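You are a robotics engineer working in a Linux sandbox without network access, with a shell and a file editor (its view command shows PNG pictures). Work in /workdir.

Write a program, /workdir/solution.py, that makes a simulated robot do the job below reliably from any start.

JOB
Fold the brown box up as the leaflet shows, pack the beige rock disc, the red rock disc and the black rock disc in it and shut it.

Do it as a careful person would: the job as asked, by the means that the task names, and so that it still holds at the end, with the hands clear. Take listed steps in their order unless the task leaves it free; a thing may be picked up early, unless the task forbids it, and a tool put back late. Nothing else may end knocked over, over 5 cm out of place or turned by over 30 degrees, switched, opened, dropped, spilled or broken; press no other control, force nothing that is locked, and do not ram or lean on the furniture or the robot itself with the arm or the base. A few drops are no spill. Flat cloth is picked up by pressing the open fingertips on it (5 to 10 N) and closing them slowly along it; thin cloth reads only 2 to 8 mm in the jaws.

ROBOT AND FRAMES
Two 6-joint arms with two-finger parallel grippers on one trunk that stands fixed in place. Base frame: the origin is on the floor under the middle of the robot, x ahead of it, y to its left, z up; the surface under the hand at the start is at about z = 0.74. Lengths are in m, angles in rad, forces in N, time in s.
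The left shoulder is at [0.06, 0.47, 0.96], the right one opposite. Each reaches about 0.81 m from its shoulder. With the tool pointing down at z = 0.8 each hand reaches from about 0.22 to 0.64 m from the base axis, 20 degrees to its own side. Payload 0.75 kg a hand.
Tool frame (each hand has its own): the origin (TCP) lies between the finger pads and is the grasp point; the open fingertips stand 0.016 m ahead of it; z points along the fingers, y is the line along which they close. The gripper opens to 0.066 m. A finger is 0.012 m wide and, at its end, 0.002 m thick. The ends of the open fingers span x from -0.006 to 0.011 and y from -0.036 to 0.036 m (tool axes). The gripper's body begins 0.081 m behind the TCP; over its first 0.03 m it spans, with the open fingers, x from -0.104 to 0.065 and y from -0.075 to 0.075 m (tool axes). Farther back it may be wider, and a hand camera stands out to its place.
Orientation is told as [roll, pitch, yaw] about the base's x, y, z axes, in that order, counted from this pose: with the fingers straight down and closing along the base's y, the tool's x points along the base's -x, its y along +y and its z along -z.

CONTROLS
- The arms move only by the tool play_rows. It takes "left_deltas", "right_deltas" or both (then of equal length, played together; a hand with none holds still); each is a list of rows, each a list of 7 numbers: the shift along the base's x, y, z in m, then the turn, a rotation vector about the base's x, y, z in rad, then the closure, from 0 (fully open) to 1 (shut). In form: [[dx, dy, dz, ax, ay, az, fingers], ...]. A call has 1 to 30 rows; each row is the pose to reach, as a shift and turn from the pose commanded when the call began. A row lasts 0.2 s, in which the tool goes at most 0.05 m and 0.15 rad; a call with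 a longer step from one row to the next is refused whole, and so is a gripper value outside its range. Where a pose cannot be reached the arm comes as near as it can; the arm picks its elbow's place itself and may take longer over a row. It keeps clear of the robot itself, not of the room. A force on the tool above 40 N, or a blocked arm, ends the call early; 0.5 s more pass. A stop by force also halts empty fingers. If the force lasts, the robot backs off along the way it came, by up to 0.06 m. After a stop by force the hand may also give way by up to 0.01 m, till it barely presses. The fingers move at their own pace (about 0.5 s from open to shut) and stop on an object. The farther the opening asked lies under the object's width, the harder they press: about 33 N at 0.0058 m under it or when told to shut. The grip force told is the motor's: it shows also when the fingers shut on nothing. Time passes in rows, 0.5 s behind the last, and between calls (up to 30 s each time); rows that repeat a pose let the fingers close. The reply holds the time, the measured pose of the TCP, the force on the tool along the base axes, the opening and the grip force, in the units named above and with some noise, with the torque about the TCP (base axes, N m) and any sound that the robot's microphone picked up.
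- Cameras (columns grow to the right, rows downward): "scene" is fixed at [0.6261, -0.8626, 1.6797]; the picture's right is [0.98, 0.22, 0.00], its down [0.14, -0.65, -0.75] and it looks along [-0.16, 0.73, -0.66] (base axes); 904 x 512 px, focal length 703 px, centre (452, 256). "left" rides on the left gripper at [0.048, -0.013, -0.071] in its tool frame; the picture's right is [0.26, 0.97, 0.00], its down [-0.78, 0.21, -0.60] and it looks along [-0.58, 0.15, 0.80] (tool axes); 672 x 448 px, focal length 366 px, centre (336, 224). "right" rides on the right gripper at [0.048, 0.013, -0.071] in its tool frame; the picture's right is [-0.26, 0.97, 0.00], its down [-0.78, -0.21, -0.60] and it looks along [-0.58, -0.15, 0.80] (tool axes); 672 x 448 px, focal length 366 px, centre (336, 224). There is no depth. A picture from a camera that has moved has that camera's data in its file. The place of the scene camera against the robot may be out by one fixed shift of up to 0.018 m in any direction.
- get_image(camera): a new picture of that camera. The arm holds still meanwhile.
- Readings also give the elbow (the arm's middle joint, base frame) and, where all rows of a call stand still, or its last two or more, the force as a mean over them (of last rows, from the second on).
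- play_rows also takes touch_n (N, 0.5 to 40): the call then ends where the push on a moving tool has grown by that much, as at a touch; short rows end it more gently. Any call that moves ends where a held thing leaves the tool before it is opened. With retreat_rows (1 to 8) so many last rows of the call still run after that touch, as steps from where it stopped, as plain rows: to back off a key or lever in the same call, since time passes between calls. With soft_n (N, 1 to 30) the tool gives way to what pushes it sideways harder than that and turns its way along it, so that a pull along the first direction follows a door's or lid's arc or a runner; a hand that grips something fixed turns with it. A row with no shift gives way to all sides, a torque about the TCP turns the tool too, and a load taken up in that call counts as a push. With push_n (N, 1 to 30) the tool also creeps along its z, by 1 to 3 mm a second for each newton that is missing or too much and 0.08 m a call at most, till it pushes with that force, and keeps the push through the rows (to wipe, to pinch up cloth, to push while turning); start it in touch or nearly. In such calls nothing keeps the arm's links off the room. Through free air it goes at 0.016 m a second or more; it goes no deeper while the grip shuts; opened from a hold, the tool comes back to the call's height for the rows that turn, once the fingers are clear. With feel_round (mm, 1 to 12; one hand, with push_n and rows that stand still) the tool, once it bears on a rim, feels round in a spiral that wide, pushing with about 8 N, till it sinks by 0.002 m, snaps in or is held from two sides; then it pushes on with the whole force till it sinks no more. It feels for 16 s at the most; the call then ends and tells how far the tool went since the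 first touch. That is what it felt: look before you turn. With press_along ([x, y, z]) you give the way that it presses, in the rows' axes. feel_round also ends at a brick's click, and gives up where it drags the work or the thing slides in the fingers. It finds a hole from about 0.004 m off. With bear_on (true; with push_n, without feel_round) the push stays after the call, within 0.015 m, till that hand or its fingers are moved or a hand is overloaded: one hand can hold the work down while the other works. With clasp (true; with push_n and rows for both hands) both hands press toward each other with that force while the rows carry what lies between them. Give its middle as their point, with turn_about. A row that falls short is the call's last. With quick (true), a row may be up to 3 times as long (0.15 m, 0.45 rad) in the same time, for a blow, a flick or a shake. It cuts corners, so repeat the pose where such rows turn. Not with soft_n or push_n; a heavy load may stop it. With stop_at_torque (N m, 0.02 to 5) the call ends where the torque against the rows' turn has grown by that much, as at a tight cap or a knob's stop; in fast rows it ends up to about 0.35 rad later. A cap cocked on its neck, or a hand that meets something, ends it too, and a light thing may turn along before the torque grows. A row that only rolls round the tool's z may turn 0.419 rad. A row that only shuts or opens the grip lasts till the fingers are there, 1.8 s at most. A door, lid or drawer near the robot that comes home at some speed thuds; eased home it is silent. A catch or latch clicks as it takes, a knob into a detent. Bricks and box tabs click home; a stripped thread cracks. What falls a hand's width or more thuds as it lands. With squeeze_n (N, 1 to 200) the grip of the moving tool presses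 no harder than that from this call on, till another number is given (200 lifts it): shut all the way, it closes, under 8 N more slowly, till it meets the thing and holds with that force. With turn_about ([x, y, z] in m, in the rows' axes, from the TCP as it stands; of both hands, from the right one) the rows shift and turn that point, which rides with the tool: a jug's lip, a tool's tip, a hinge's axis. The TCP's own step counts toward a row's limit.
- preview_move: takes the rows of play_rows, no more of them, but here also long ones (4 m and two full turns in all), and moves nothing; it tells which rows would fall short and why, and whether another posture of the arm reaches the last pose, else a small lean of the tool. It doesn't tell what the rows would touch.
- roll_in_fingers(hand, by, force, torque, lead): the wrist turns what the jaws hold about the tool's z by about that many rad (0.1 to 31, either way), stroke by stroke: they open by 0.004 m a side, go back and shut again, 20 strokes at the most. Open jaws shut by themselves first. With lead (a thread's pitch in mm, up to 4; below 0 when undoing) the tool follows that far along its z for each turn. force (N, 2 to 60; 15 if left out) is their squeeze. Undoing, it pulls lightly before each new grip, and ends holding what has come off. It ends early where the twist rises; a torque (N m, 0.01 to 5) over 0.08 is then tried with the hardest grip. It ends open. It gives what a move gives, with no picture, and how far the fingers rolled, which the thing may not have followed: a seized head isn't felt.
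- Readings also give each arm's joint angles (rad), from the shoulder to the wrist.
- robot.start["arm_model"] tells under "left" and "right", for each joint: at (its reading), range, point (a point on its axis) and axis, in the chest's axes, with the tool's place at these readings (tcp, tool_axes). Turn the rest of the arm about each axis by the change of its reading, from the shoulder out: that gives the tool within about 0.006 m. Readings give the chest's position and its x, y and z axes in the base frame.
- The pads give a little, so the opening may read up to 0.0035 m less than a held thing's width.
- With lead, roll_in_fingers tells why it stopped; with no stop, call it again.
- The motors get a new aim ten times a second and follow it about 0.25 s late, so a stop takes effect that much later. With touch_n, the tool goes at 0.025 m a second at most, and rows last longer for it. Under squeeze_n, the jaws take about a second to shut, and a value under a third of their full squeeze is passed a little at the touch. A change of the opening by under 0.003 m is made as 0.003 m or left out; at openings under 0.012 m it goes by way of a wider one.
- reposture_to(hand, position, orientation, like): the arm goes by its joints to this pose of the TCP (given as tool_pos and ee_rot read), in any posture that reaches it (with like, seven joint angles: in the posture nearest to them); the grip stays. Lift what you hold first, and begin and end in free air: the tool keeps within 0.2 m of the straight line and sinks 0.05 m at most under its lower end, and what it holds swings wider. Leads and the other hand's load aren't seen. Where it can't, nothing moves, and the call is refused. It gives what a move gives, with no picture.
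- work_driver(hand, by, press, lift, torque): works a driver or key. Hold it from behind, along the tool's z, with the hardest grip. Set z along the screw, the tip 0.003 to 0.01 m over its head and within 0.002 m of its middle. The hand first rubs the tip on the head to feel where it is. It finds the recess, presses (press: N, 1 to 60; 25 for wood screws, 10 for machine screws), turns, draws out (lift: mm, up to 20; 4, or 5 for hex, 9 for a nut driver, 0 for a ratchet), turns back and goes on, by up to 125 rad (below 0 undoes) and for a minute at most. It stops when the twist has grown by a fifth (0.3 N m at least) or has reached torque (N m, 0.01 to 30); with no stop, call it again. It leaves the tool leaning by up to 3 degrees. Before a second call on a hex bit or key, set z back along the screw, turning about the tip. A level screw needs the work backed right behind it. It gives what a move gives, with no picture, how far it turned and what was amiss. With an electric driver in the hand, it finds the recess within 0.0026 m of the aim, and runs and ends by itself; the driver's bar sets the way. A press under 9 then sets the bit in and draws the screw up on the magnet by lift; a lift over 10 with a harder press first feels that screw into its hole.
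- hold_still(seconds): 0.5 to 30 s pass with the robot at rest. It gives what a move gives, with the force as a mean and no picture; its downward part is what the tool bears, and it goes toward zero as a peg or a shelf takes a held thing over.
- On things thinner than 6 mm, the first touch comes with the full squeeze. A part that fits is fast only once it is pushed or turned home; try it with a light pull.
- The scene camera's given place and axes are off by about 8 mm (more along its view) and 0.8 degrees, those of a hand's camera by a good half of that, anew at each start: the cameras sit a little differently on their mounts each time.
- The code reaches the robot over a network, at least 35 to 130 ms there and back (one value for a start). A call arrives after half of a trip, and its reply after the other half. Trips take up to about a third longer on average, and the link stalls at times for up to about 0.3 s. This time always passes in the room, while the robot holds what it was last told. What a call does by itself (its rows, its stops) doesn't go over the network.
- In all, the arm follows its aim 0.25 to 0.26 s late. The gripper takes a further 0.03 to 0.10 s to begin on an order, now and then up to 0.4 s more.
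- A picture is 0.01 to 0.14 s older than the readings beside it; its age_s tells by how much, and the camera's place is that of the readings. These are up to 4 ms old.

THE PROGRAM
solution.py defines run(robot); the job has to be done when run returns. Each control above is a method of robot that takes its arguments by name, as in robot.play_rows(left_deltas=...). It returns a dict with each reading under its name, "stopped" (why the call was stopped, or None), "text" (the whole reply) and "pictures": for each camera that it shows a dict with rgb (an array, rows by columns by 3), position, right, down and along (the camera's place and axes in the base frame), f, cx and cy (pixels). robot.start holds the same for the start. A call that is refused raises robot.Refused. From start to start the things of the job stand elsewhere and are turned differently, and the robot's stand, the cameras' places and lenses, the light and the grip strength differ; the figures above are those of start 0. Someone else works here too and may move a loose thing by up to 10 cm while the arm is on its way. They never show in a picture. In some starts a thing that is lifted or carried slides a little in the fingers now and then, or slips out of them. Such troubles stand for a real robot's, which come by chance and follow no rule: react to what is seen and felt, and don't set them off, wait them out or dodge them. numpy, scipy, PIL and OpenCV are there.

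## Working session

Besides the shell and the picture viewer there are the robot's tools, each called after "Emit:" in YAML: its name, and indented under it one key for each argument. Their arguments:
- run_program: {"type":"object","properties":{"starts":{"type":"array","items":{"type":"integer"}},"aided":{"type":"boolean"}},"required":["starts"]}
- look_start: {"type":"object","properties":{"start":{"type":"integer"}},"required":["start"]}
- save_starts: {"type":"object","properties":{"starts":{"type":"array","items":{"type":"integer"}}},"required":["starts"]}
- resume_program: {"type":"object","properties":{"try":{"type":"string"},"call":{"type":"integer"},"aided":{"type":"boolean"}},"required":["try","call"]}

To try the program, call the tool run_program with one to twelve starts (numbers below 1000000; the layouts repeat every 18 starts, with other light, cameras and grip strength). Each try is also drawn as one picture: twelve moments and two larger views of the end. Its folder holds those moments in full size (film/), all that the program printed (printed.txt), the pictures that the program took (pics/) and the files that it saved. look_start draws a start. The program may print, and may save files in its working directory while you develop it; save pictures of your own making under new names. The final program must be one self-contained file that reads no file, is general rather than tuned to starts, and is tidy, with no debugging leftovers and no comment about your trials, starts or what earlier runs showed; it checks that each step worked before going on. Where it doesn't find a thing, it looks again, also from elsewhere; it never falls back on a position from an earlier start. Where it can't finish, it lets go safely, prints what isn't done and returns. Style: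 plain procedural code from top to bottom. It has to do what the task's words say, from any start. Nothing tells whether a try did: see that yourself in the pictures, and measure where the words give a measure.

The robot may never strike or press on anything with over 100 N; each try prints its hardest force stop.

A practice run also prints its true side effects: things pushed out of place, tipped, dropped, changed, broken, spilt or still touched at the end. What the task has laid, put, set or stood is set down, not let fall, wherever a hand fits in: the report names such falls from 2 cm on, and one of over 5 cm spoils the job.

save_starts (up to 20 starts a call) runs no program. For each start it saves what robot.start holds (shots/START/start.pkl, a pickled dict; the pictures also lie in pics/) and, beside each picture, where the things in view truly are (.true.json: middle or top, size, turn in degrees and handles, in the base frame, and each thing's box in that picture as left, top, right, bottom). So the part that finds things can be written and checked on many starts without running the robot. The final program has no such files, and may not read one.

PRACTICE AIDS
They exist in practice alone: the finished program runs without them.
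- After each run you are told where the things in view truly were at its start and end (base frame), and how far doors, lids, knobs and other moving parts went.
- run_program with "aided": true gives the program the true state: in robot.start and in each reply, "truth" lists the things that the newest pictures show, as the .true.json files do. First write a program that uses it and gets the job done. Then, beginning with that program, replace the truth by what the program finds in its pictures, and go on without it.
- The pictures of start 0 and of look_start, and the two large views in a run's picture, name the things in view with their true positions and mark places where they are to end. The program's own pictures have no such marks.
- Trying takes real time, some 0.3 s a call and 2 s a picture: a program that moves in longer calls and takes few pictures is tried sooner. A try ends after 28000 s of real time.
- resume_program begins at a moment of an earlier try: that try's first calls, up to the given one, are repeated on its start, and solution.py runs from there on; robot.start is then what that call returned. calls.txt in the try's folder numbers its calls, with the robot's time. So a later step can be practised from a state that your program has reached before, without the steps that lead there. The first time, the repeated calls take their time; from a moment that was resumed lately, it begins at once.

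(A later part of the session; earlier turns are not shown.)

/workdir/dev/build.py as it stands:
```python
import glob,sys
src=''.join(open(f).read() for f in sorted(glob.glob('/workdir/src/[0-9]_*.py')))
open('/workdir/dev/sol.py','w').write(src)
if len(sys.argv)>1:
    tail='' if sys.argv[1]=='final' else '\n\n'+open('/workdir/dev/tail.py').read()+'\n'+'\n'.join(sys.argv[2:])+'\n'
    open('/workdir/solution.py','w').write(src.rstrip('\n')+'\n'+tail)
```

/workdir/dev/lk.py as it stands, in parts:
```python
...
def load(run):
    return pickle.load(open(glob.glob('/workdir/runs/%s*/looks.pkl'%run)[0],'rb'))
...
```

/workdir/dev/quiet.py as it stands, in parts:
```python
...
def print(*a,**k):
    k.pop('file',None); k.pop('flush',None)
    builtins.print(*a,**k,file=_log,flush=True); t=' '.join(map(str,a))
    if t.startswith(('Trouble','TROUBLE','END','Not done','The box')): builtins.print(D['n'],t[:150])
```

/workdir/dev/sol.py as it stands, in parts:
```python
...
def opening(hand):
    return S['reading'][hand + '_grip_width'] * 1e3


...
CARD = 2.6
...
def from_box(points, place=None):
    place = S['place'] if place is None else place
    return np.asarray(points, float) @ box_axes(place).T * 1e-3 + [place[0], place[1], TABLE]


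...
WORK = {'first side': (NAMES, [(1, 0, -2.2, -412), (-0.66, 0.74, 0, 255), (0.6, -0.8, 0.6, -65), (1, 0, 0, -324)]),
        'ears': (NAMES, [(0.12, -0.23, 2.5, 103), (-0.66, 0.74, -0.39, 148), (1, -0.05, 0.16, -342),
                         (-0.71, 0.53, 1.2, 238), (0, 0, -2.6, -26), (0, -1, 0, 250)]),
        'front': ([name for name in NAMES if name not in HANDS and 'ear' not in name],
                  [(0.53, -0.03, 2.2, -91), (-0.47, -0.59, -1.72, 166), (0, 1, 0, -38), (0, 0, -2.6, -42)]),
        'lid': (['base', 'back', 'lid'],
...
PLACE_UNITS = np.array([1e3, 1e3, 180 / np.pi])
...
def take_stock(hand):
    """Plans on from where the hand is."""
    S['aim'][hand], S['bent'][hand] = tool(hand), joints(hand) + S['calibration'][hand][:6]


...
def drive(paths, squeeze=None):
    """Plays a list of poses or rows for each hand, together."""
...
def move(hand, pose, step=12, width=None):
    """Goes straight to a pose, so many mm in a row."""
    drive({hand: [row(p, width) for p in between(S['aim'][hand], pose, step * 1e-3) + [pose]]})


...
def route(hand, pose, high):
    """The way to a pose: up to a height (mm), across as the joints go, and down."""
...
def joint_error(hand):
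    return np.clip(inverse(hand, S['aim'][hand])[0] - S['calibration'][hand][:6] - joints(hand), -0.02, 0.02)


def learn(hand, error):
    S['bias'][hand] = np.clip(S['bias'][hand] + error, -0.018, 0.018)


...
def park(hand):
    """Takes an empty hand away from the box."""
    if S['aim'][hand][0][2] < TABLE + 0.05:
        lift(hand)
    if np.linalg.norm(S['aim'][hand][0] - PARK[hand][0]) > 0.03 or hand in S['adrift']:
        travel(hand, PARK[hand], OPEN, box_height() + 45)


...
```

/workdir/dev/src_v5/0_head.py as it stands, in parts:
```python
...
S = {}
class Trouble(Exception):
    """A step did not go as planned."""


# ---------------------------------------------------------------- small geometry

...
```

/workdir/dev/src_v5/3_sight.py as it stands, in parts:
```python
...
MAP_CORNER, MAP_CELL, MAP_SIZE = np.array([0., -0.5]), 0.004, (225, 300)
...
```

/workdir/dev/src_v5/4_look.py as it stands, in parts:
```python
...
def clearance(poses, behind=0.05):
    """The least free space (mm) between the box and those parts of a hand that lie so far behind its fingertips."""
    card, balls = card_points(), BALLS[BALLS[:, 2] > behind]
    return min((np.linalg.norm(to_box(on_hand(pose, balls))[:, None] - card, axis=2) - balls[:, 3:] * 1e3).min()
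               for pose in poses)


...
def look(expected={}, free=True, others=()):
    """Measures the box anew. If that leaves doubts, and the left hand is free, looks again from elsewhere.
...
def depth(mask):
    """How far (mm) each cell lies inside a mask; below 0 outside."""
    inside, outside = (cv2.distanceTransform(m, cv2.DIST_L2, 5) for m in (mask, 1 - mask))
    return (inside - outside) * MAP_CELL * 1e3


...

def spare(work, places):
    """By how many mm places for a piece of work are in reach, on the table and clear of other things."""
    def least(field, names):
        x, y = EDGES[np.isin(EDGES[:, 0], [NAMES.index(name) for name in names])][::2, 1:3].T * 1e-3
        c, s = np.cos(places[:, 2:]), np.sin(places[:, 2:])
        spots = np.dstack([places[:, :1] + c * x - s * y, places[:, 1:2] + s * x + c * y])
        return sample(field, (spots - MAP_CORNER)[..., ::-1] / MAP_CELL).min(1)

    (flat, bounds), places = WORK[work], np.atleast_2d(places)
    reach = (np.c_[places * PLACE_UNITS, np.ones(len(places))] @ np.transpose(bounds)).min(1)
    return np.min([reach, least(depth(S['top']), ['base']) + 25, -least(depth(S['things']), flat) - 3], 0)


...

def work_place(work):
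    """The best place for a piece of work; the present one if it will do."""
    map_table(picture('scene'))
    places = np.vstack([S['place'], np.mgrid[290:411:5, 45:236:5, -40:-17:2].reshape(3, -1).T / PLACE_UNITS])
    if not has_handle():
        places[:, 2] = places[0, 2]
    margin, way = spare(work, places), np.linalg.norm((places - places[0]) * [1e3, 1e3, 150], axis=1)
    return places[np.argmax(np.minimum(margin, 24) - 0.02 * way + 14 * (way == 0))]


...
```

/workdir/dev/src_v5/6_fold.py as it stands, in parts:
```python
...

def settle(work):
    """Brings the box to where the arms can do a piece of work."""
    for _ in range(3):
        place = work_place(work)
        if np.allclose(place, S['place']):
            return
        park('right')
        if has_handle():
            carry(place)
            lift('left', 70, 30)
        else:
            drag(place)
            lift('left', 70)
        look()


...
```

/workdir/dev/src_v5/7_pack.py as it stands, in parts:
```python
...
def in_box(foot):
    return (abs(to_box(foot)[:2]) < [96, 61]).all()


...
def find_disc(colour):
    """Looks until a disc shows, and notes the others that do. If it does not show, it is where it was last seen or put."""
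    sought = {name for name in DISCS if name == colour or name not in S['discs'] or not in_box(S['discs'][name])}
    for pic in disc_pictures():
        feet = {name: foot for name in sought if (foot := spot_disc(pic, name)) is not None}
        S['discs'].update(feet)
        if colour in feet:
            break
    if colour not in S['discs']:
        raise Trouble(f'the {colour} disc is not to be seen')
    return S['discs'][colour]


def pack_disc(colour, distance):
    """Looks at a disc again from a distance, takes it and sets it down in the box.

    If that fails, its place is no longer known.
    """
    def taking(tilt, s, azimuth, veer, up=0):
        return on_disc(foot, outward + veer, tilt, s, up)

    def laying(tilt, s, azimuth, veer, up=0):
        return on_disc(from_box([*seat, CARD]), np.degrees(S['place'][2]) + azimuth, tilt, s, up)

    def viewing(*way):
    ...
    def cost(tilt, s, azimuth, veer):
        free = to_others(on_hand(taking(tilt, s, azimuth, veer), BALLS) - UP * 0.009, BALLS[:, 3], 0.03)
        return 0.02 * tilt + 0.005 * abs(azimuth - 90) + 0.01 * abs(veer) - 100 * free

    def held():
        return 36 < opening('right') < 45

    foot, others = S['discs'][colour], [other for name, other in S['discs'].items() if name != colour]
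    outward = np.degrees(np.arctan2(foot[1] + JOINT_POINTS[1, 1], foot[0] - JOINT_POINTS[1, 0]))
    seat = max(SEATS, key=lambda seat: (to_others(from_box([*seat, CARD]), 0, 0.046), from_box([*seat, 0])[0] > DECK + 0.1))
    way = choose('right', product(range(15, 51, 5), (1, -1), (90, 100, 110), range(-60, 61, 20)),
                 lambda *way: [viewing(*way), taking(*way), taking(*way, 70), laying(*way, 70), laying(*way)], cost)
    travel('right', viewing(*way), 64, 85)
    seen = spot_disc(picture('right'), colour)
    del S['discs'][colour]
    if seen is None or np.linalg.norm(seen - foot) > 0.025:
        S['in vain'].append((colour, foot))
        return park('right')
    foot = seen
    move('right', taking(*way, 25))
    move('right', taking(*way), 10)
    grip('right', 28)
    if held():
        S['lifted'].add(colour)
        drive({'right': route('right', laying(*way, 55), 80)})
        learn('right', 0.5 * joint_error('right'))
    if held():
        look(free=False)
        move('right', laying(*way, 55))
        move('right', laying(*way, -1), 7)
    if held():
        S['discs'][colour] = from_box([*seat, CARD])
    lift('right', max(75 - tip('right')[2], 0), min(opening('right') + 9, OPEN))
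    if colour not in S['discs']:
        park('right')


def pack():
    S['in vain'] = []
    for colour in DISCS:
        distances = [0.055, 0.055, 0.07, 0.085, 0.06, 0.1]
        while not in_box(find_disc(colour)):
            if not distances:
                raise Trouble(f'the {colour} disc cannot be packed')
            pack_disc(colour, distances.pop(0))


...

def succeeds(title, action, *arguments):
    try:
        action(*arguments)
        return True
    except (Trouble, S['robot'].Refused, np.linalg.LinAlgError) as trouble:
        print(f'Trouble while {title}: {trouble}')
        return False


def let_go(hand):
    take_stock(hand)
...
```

```bash
cd /workdir; python3 - <<'EOF'
def edit(p,*pairs):
    s=open(p).read()
    for a,b in pairs:
        assert s.count(a)==1,(p,a,s.count(a))
        s=s.replace(a,b)
    open(p,'w').write(s)
SUC='''def succeeds(title, action, *arguments):
    try:
        action(*arguments)
        return True
    except (Trouble, S['robot'].Refused, np.linalg.LinAlgError) as trouble:
        print(f'Trouble while {title}: {trouble}')
        return False


'''
edit('/workdir/src/0_head.py',('''    """A step did not go as planned."""


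''','''    """A step did not go as planned."""


'''+SUC))
edit('/workdir/src/4_look.py',
('''def spare(work, places):
    """By how many mm places for a piece of work are in reach, on the table and clear of other things."""''',
'''def spare(work, places, disc=None):
    """By how many mm places for a piece of work are in reach, on the table and clear of other things.

    Round a disc that is to be taken there has to be room for the fingers.
    """'''),
('''    return np.min([reach, least(depth(S['top']), ['base']) + 25, -least(depth(S['things']), flat) - 3], 0)''',
'''    things = S['things'].copy()
    if disc is not None:
        things[np.linalg.norm(np.moveaxis(np.indices(MAP_SIZE), 0, -1) * MAP_CELL + MAP_CORNER - disc[:2], axis=2) < 0.042] = 1
    return np.min([reach, least(depth(S['top']), ['base']) + 25, least(-depth(things), flat) - 3], 0)'''),
('def work_place(work):','def work_place(work, disc=None):'),
('margin, way = spare(work, places), ','margin, way = spare(work, places, disc), '))
edit('/workdir/src/6_fold.py',('def settle(work):','def settle(work, disc=None):'),('place = work_place(work)\n','place = work_place(work, disc)\n'))
edit('/workdir/src/7_pack.py',(SUC,''),
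('''        return 0.02 * tilt + 0.005 * abs(azimuth - 90) + 0.01 * abs(veer) - 100 * free
''','''        off_box = min(clearance([taking(tilt, s, azimuth, veer)], 0), 10)
        return 0.02 * tilt + 0.005 * abs(azimuth - 90) + 0.01 * abs(veer) - 100 * free - 0.1 * off_box
'''),
('''        return 36 < opening('right') < 45

''','''        return 36 < opening('right') < 45

    def deliver():
        drive({'right': route('right', laying(*way, 55), 80)})
        learn('right', 0.5 * joint_error('right'))
        if held():
            look(free=False)
            move('right', laying(*way, 55))
            move('right', laying(*way, -1), 7)
        if held():
            S['discs'][colour] = from_box([*seat, CARD])

'''),
('''        S['lifted'].add(colour)
        drive({'right': route('right', laying(*way, 55), 80)})
        learn('right', 0.5 * joint_error('right'))
    if held():
        look(free=False)
        move('right', laying(*way, 55))
        move('right', laying(*way, -1), 7)
    if held():
        S['discs'][colour] = from_box([*seat, CARD])
''','''        S['lifted'].add(colour)
        if not succeeds('carrying a disc', deliver) and held():
            take_stock('right')
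            drive({'right': route('right', taking(*way, 20), 80)})
            move('right', taking(*way), 7)
'''),
('''    if colour not in S['discs']:
        park('right')

''','''    if colour not in S['discs']:
        park('right')
        look()

'''),
('''    If that fails, its place is no longer known.''','''    If the box cannot be reached, the disc is put back. Whenever it fails, the disc's place is no longer known.'''),
('''        while not in_box(find_disc(colour)):
            if not distances:
                raise Trouble(f'the {colour} disc cannot be packed')
''','''        while not in_box(foot := find_disc(colour)):
            if not distances:
                raise Trouble(f'the {colour} disc cannot be packed')
            if spare('lid', S['place'], foot)[0] < -5:
                settle('lid', foot)
            park('left')
'''))
EOF
grep -n "least(depth" dev/src_v5/4_look.py; grep -n "^MAP_\|^def sample" -A3 src/3_sight.py | head -20
```

```text
163:    return np.min([reach, least(depth(S['top']), ['base']) + 25, -least(depth(S['things']), flat) - 3], 0)
73:def sample(image, pixels):
74-    pixels = pixels.astype('f4').reshape(len(pixels), -1, 2)
75-    return cv2.remap(image, pixels[..., 0], pixels[..., 1], cv2.INTER_LINEAR)
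76-
--
228:MAP_CORNER, MAP_CELL, MAP_SIZE = np.array([0., -0.5]), 0.004, (225, 300)
229-
230-
231-def from_above(pic, image, height=0., fineness=1):
```

```bash
cd /workdir; python3 dev/build.py; cat > dev/t441.py <<'EOF'
import sys,pickle,glob; sys.path.insert(0,'/workdir/dev')
import sol; from sol import *
sol.picture=lambda n:None; sol.map_table=lambda p:None
seen={}
for f in sorted(glob.glob('/workdir/runs/1[0-7]?_start*/states.pkl'))[::-1]:
    lay=int(f.split('start')[1].split('/')[0])%18
    if lay in seen: continue
    try: st=pickle.load(open(f,'rb'))
    except Exception: continue
    ks=[k for k in sorted(st) if 'things' in st[k] and st[k]['things'].shape==MAP_SIZE and st[k]['things'].any()]
    if ks: seen[lay]=st[ks[len(ks)//2]]
for lay in sorted(seen):
    S.clear(); S.update(seen[lay]); S['folds']['left']=90; things=S['things']; out=[]
    for w in WORK:
        S['place']=np.array([0.33,0.12,-1.2])
        S['things']=things*0; a=work_place(w); ra=spare(w,a)[0]
        S['things']=things; b=work_place(w); ma,mb=spare(w,[a,b]); S['things']=things*0; rb=spare(w,b)[0]
        out.append('same %.0f'%ma if np.allclose(a,b) else '%s %.0f/%.0f > %s %.0f/%.0f'%((a*PLACE_UNITS).round().astype(int),ra,ma,(b*PLACE_UNITS).round().astype(int),rb,mb))
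    print(lay,' | '.join(out))
EOF
python3 dev/t441.py
```

```text
0 [330 120 -69] nan/-4 > [410 185 -28] nan/16 | [330 120 -69] nan/-57 > [385 190 -32] nan/26 | [330 120 -69] nan/-71 > [305  65 -24] nan/16 | [330 120 -69] nan/-64 > [290 130 -38] nan/25
1 [330 120 -69] nan/-4 > [350 120 -40] nan/25 | [330 120 -69] nan/-57 > [380 175 -30] nan/24 | [330 120 -69] nan/-71 > [325  60 -26] nan/22 | [330 120 -69] nan/-64 > [290 130 -38] nan/25
2 [330 120 -69] nan/-10 > [340 130 -38] nan/12 | [330 120 -69] nan/-57 > [385 210 -30] nan/25 | [330 120 -69] nan/-71 > [325  60 -26] nan/22 | [330 120 -69] nan/-64 > [290 130 -38] nan/25
3 [330 120 -69] nan/-4 > [350 120 -40] nan/25 | [330 120 -69] nan/-57 > [370 145 -18] nan/18 | [330 120 -69] nan/-71 > [325  60 -26] nan/22 | [330 120 -69] nan/-64 > [290 130 -38] nan/25
4 [330 120 -69] nan/-4 > [350 120 -40] nan/25 | [330 120 -69] nan/-57 > [375 155 -20] nan/22 | [330 120 -69] nan/-71 > [325  60 -26] nan/22 | [330 120 -69] nan/-64 > [290 130 -38] nan/25
5 [330 120 -69] nan/-4 > [350 120 -40] nan/25 | [330 120 -69] nan/-57 > [375 155 -20] nan/22 | [330 120 -69] nan/-71 > [325  60 -26] nan/22 | [330 120 -69] nan/-64 > [290 130 -38] nan/25
6 [330 120 -69] nan/-13 > [350 125 -38] nan/21 | [330 120 -69] nan/-57 > [380 175 -30] nan/24 | [330 120 -69] nan/-71 > [360  60 -36] nan/19 | [330 120 -69] nan/-64 > [290 130 -38] nan/24
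7 [330 120 -69] nan/-4 > [350 120 -40] nan/25 | [330 120 -69] nan/-57 > [380 175 -30] nan/24 | [330 120 -69] nan/-71 > [325  60 -26] nan/22 | [330 120 -69] nan/-64 > [290 130 -38] nan/25
8 [330 120 -69] nan/-26 > [410 200 -30] nan/0 | [330 120 -69] nan/-57 > [375 215 -22] nan/17 | [330 120 -69] nan/-71 > [295  85 -22] nan/14 | [330 120 -69] nan/-64 > [290 130 -38] nan/25
9 [330 120 -69] nan/-4 > [350 120 -40] nan/25 | [330 120 -69] nan/-57 > [370 140 -26] nan/17 | [330 120 -69] nan/-71 > [325  60 -26] nan/22 | [330 120 -69] nan/-64 > [290 130 -38] nan/25
10 [330 120 -69] nan/-4 > [350 120 -40] nan/25 | [330 120 -69] nan/-57 > [380 175 -30] nan/24 | [330 120 -69] nan/-71 > [325  60 -26] nan/22 | [330 120 -69] nan/-64 > [290 130 -38] nan/25
11 [330 120 -69] nan/-4 > [350 120 -40] nan/25 | [330 120 -69] nan/-57 > [375 155 -20] nan/22 | [330 120 -69] nan/-71 > [325  60 -26] nan/22 | [330 120 -69] nan/-64 > [290 130 -38] nan/25
12 [330 120 -69] nan/-4 > [350 120 -40] nan/25 | [330 120 -69] nan/-57 > [370 140 -18] nan/14 | [330 120 -69] nan/-71 > [325  60 -26] nan/22 | [330 120 -69] nan/-64 > [290 130 -38] nan/25
13 [330 120 -69] nan/-4 > [350 120 -40] nan/25 | [330 120 -69] nan/-57 > [380 175 -30] nan/24 | [330 120 -69] nan/-71 > [325  60 -26] nan/22 | [330 120 -69] nan/-64 > [290 130 -38] nan/25
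14 [330 120 -69] nan/-4 > [345 120 -40] nan/21 | [330 120 -69] nan/-57 > [380 165 -20] nan/22 | [330 120 -69] nan/-71 > [325  60 -26] nan/22 | [330 120 -69] nan/-64 > [300 120 -34] nan/25
15 [330 120 -69] nan/-4 > [410 185 -22] nan/19 | [330 120 -69] nan/-57 > [380 180 -30] nan/24 | [330 120 -69] nan/-71 > [315  65 -24] nan/20 | [330 120 -69] nan/-64 > [290 130 -38] nan/24
16 [330 120 -69] nan/-4 > [375 140 -40] nan/24 | [330 120 -69] nan/-57 > [380 175 -30] nan/24 | [330 120 -69] nan/-71 > [310  75 -24] nan/17 | [330 120 -69] nan/-64 > [290 130 -38] nan/25
17 [330 120 -69] nan/-4 > [350 120 -40] nan/25 | [330 120 -69] nan/-57 > [370 140 -26] nan/17 | [330 120 -69] nan/-71 > [325  60 -26] nan/22 | [330 120 -69] nan/-64 > [290 130 -38] nan/25/workdir/dev/sol.py:696: RuntimeWarning: overflow encountered in multiply
  return (inside - outside) * MAP_CELL * 1e3
```

```bash
cd /workdir; ls; ls src dev | head -100; wc -l src/*; diff -r src dev/src_v5
```

```text
__pycache__
dev
last.sh
pics
runs
shots
solution.py
src
start0
v
v.png
v2.png
dev:
__pycache__
a.log
b.log
beige.py
boxm.py
build.py
discpics.pkl
discscores.pkl
discscores1.pkl
discscores2.pkl
dry.py
dry2.py
dry3.py
dry4.py
fields.pkl
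final_v1.py
final_v2.py
final_v3.py
final_v4.py
final_v5.py
kin.py
lay.pkl
lib.py
lk.py
maps.pkl
ops.py
peek.py
planes.pkl
pnp.pkl
quiet.py
rect.py
regions.pkl
regions2.pkl
sheet.py
sol.py
sol_frozen.py
sol_old.py
src_v4
src_v5
st.py
t1.py
t100.py
t101.py
t102.py
t103.py
t104.py
t105.py
t2.py
t20.py
t21.py
t3.py
t30.py
t31.py
t32.py
t4.py
t40.py
t41.py
t420.py
t421.py
t422.py
t423.py
t424.py
t425.py
t426.py
t427.py
t428.py
t429.py
t430.py
t440.py
t441.py
t5.py
t50.py
t51.py
t52.py
t53.py
t6.py
t60.py
t61.py
t7.py
t70.py
t71.py
t72.py
t73.py
t74.py
t75.log
t75.py
t76.py
t77.py
t78.py
t79.py
t8.py
t80.py
t81.py
t82.py
t83.py
t84.py
t85.py
t86.py
t87.py
  101 src/0_head.py
  111 src/1_arm.py
   81 src/2_box.py
  260 src/3_sight.py
  222 src/4_look.py
  185 src/5_move.py
  542 src/6_fold.py
  312 src/7_pack.py
 1814 total
diff -r src/0_head.py dev/src_v5/0_head.py
28,36d27
< def succeeds(title, action, *arguments):
<     try:
<         action(*arguments)
<         return True
<     except (Trouble, S['robot'].Refused, np.linalg.LinAlgError) as trouble:
<         print(f'Trouble while {title}: {trouble}')
<         return False
< 
< 
diff -r src/4_look.py dev/src_v5/4_look.py
153,157c153,154
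< def spare(work, places, disc=None):
<     """By how many mm places for a piece of work are in reach, on the table and clear of other things.
< 
<     Round a disc that is to be taken there has to be room for the fingers.
<     """
---
> def spare(work, places):
>     """By how many mm places for a piece of work are in reach, on the table and clear of other things."""
166,169c163
<     things = S['things'].copy()
<     if disc is not None:
<         things[np.linalg.norm(np.moveaxis(np.indices(MAP_SIZE), 0, -1) * MAP_CELL + MAP_CORNER - disc[:2], axis=2) < 0.042] = 1
<     return np.min([reach, least(depth(S['top']), ['base']) + 25, least(-depth(things), flat) - 3], 0)
---
>     return np.min([reach, least(depth(S['top']), ['base']) + 25, -least(depth(S['things']), flat) - 3], 0)
176c170
< def work_place(work, disc=None):
---
> def work_place(work):
182c176
<     margin, way = spare(work, places, disc), np.linalg.norm((places - places[0]) * [1e3, 1e3, 150], axis=1)
---
>     margin, way = spare(work, places), np.linalg.norm((places - places[0]) * [1e3, 1e3, 150], axis=1)
diff -r src/6_fold.py dev/src_v5/6_fold.py
84c84
< def settle(work, disc=None):
---
> def settle(work):
87c87
<         place = work_place(work, disc)
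---
>         place = work_place(work)
diff -r src/7_pack.py dev/src_v5/7_pack.py
47c47
<     If the box cannot be reached, the disc is put back. Whenever it fails, the disc's place is no longer known.
---
>     If that fails, its place is no longer known.
63,64c63
<         off_box = min(clearance([taking(tilt, s, azimuth, veer)], 0), 10)
<         return 0.02 * tilt + 0.005 * abs(azimuth - 90) + 0.01 * abs(veer) - 100 * free - 0.1 * off_box
---
>         return 0.02 * tilt + 0.005 * abs(azimuth - 90) + 0.01 * abs(veer) - 100 * free
69,78d67
<     def deliver():
<         drive({'right': route('right', laying(*way, 55), 80)})
<         learn('right', 0.5 * joint_error('right'))
<         if held():
<             look(free=False)
<             move('right', laying(*way, 55))
<             move('right', laying(*way, -1), 7)
<         if held():
<             S['discs'][colour] = from_box([*seat, CARD])
< 
96,99c85,92
<         if not succeeds('carrying a disc', deliver) and held():
<             take_stock('right')
<             drive({'right': route('right', taking(*way, 20), 80)})
<             move('right', taking(*way), 7)
---
>         drive({'right': route('right', laying(*way, 55), 80)})
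>         learn('right', 0.5 * joint_error('right'))
>     if held():
>         look(free=False)
>         move('right', laying(*way, 55))
>         move('right', laying(*way, -1), 7)
>     if held():
>         S['discs'][colour] = from_box([*seat, CARD])
103d95
<         look()
110c102
<         while not in_box(foot := find_disc(colour)):
---
>         while not in_box(find_disc(colour)):
113,115d104
<             if spare('lid', S['place'], foot)[0] < -5:
<                 settle('lid', foot)
<             park('left')
238a228,236
> 
> 
> def succeeds(title, action, *arguments):
>     try:
>         action(*arguments)
>         return True
>     except (Trouble, S['robot'].Refused, np.linalg.LinAlgError) as trouble:
>         print(f'Trouble while {title}: {trouble}')
>         return False
```

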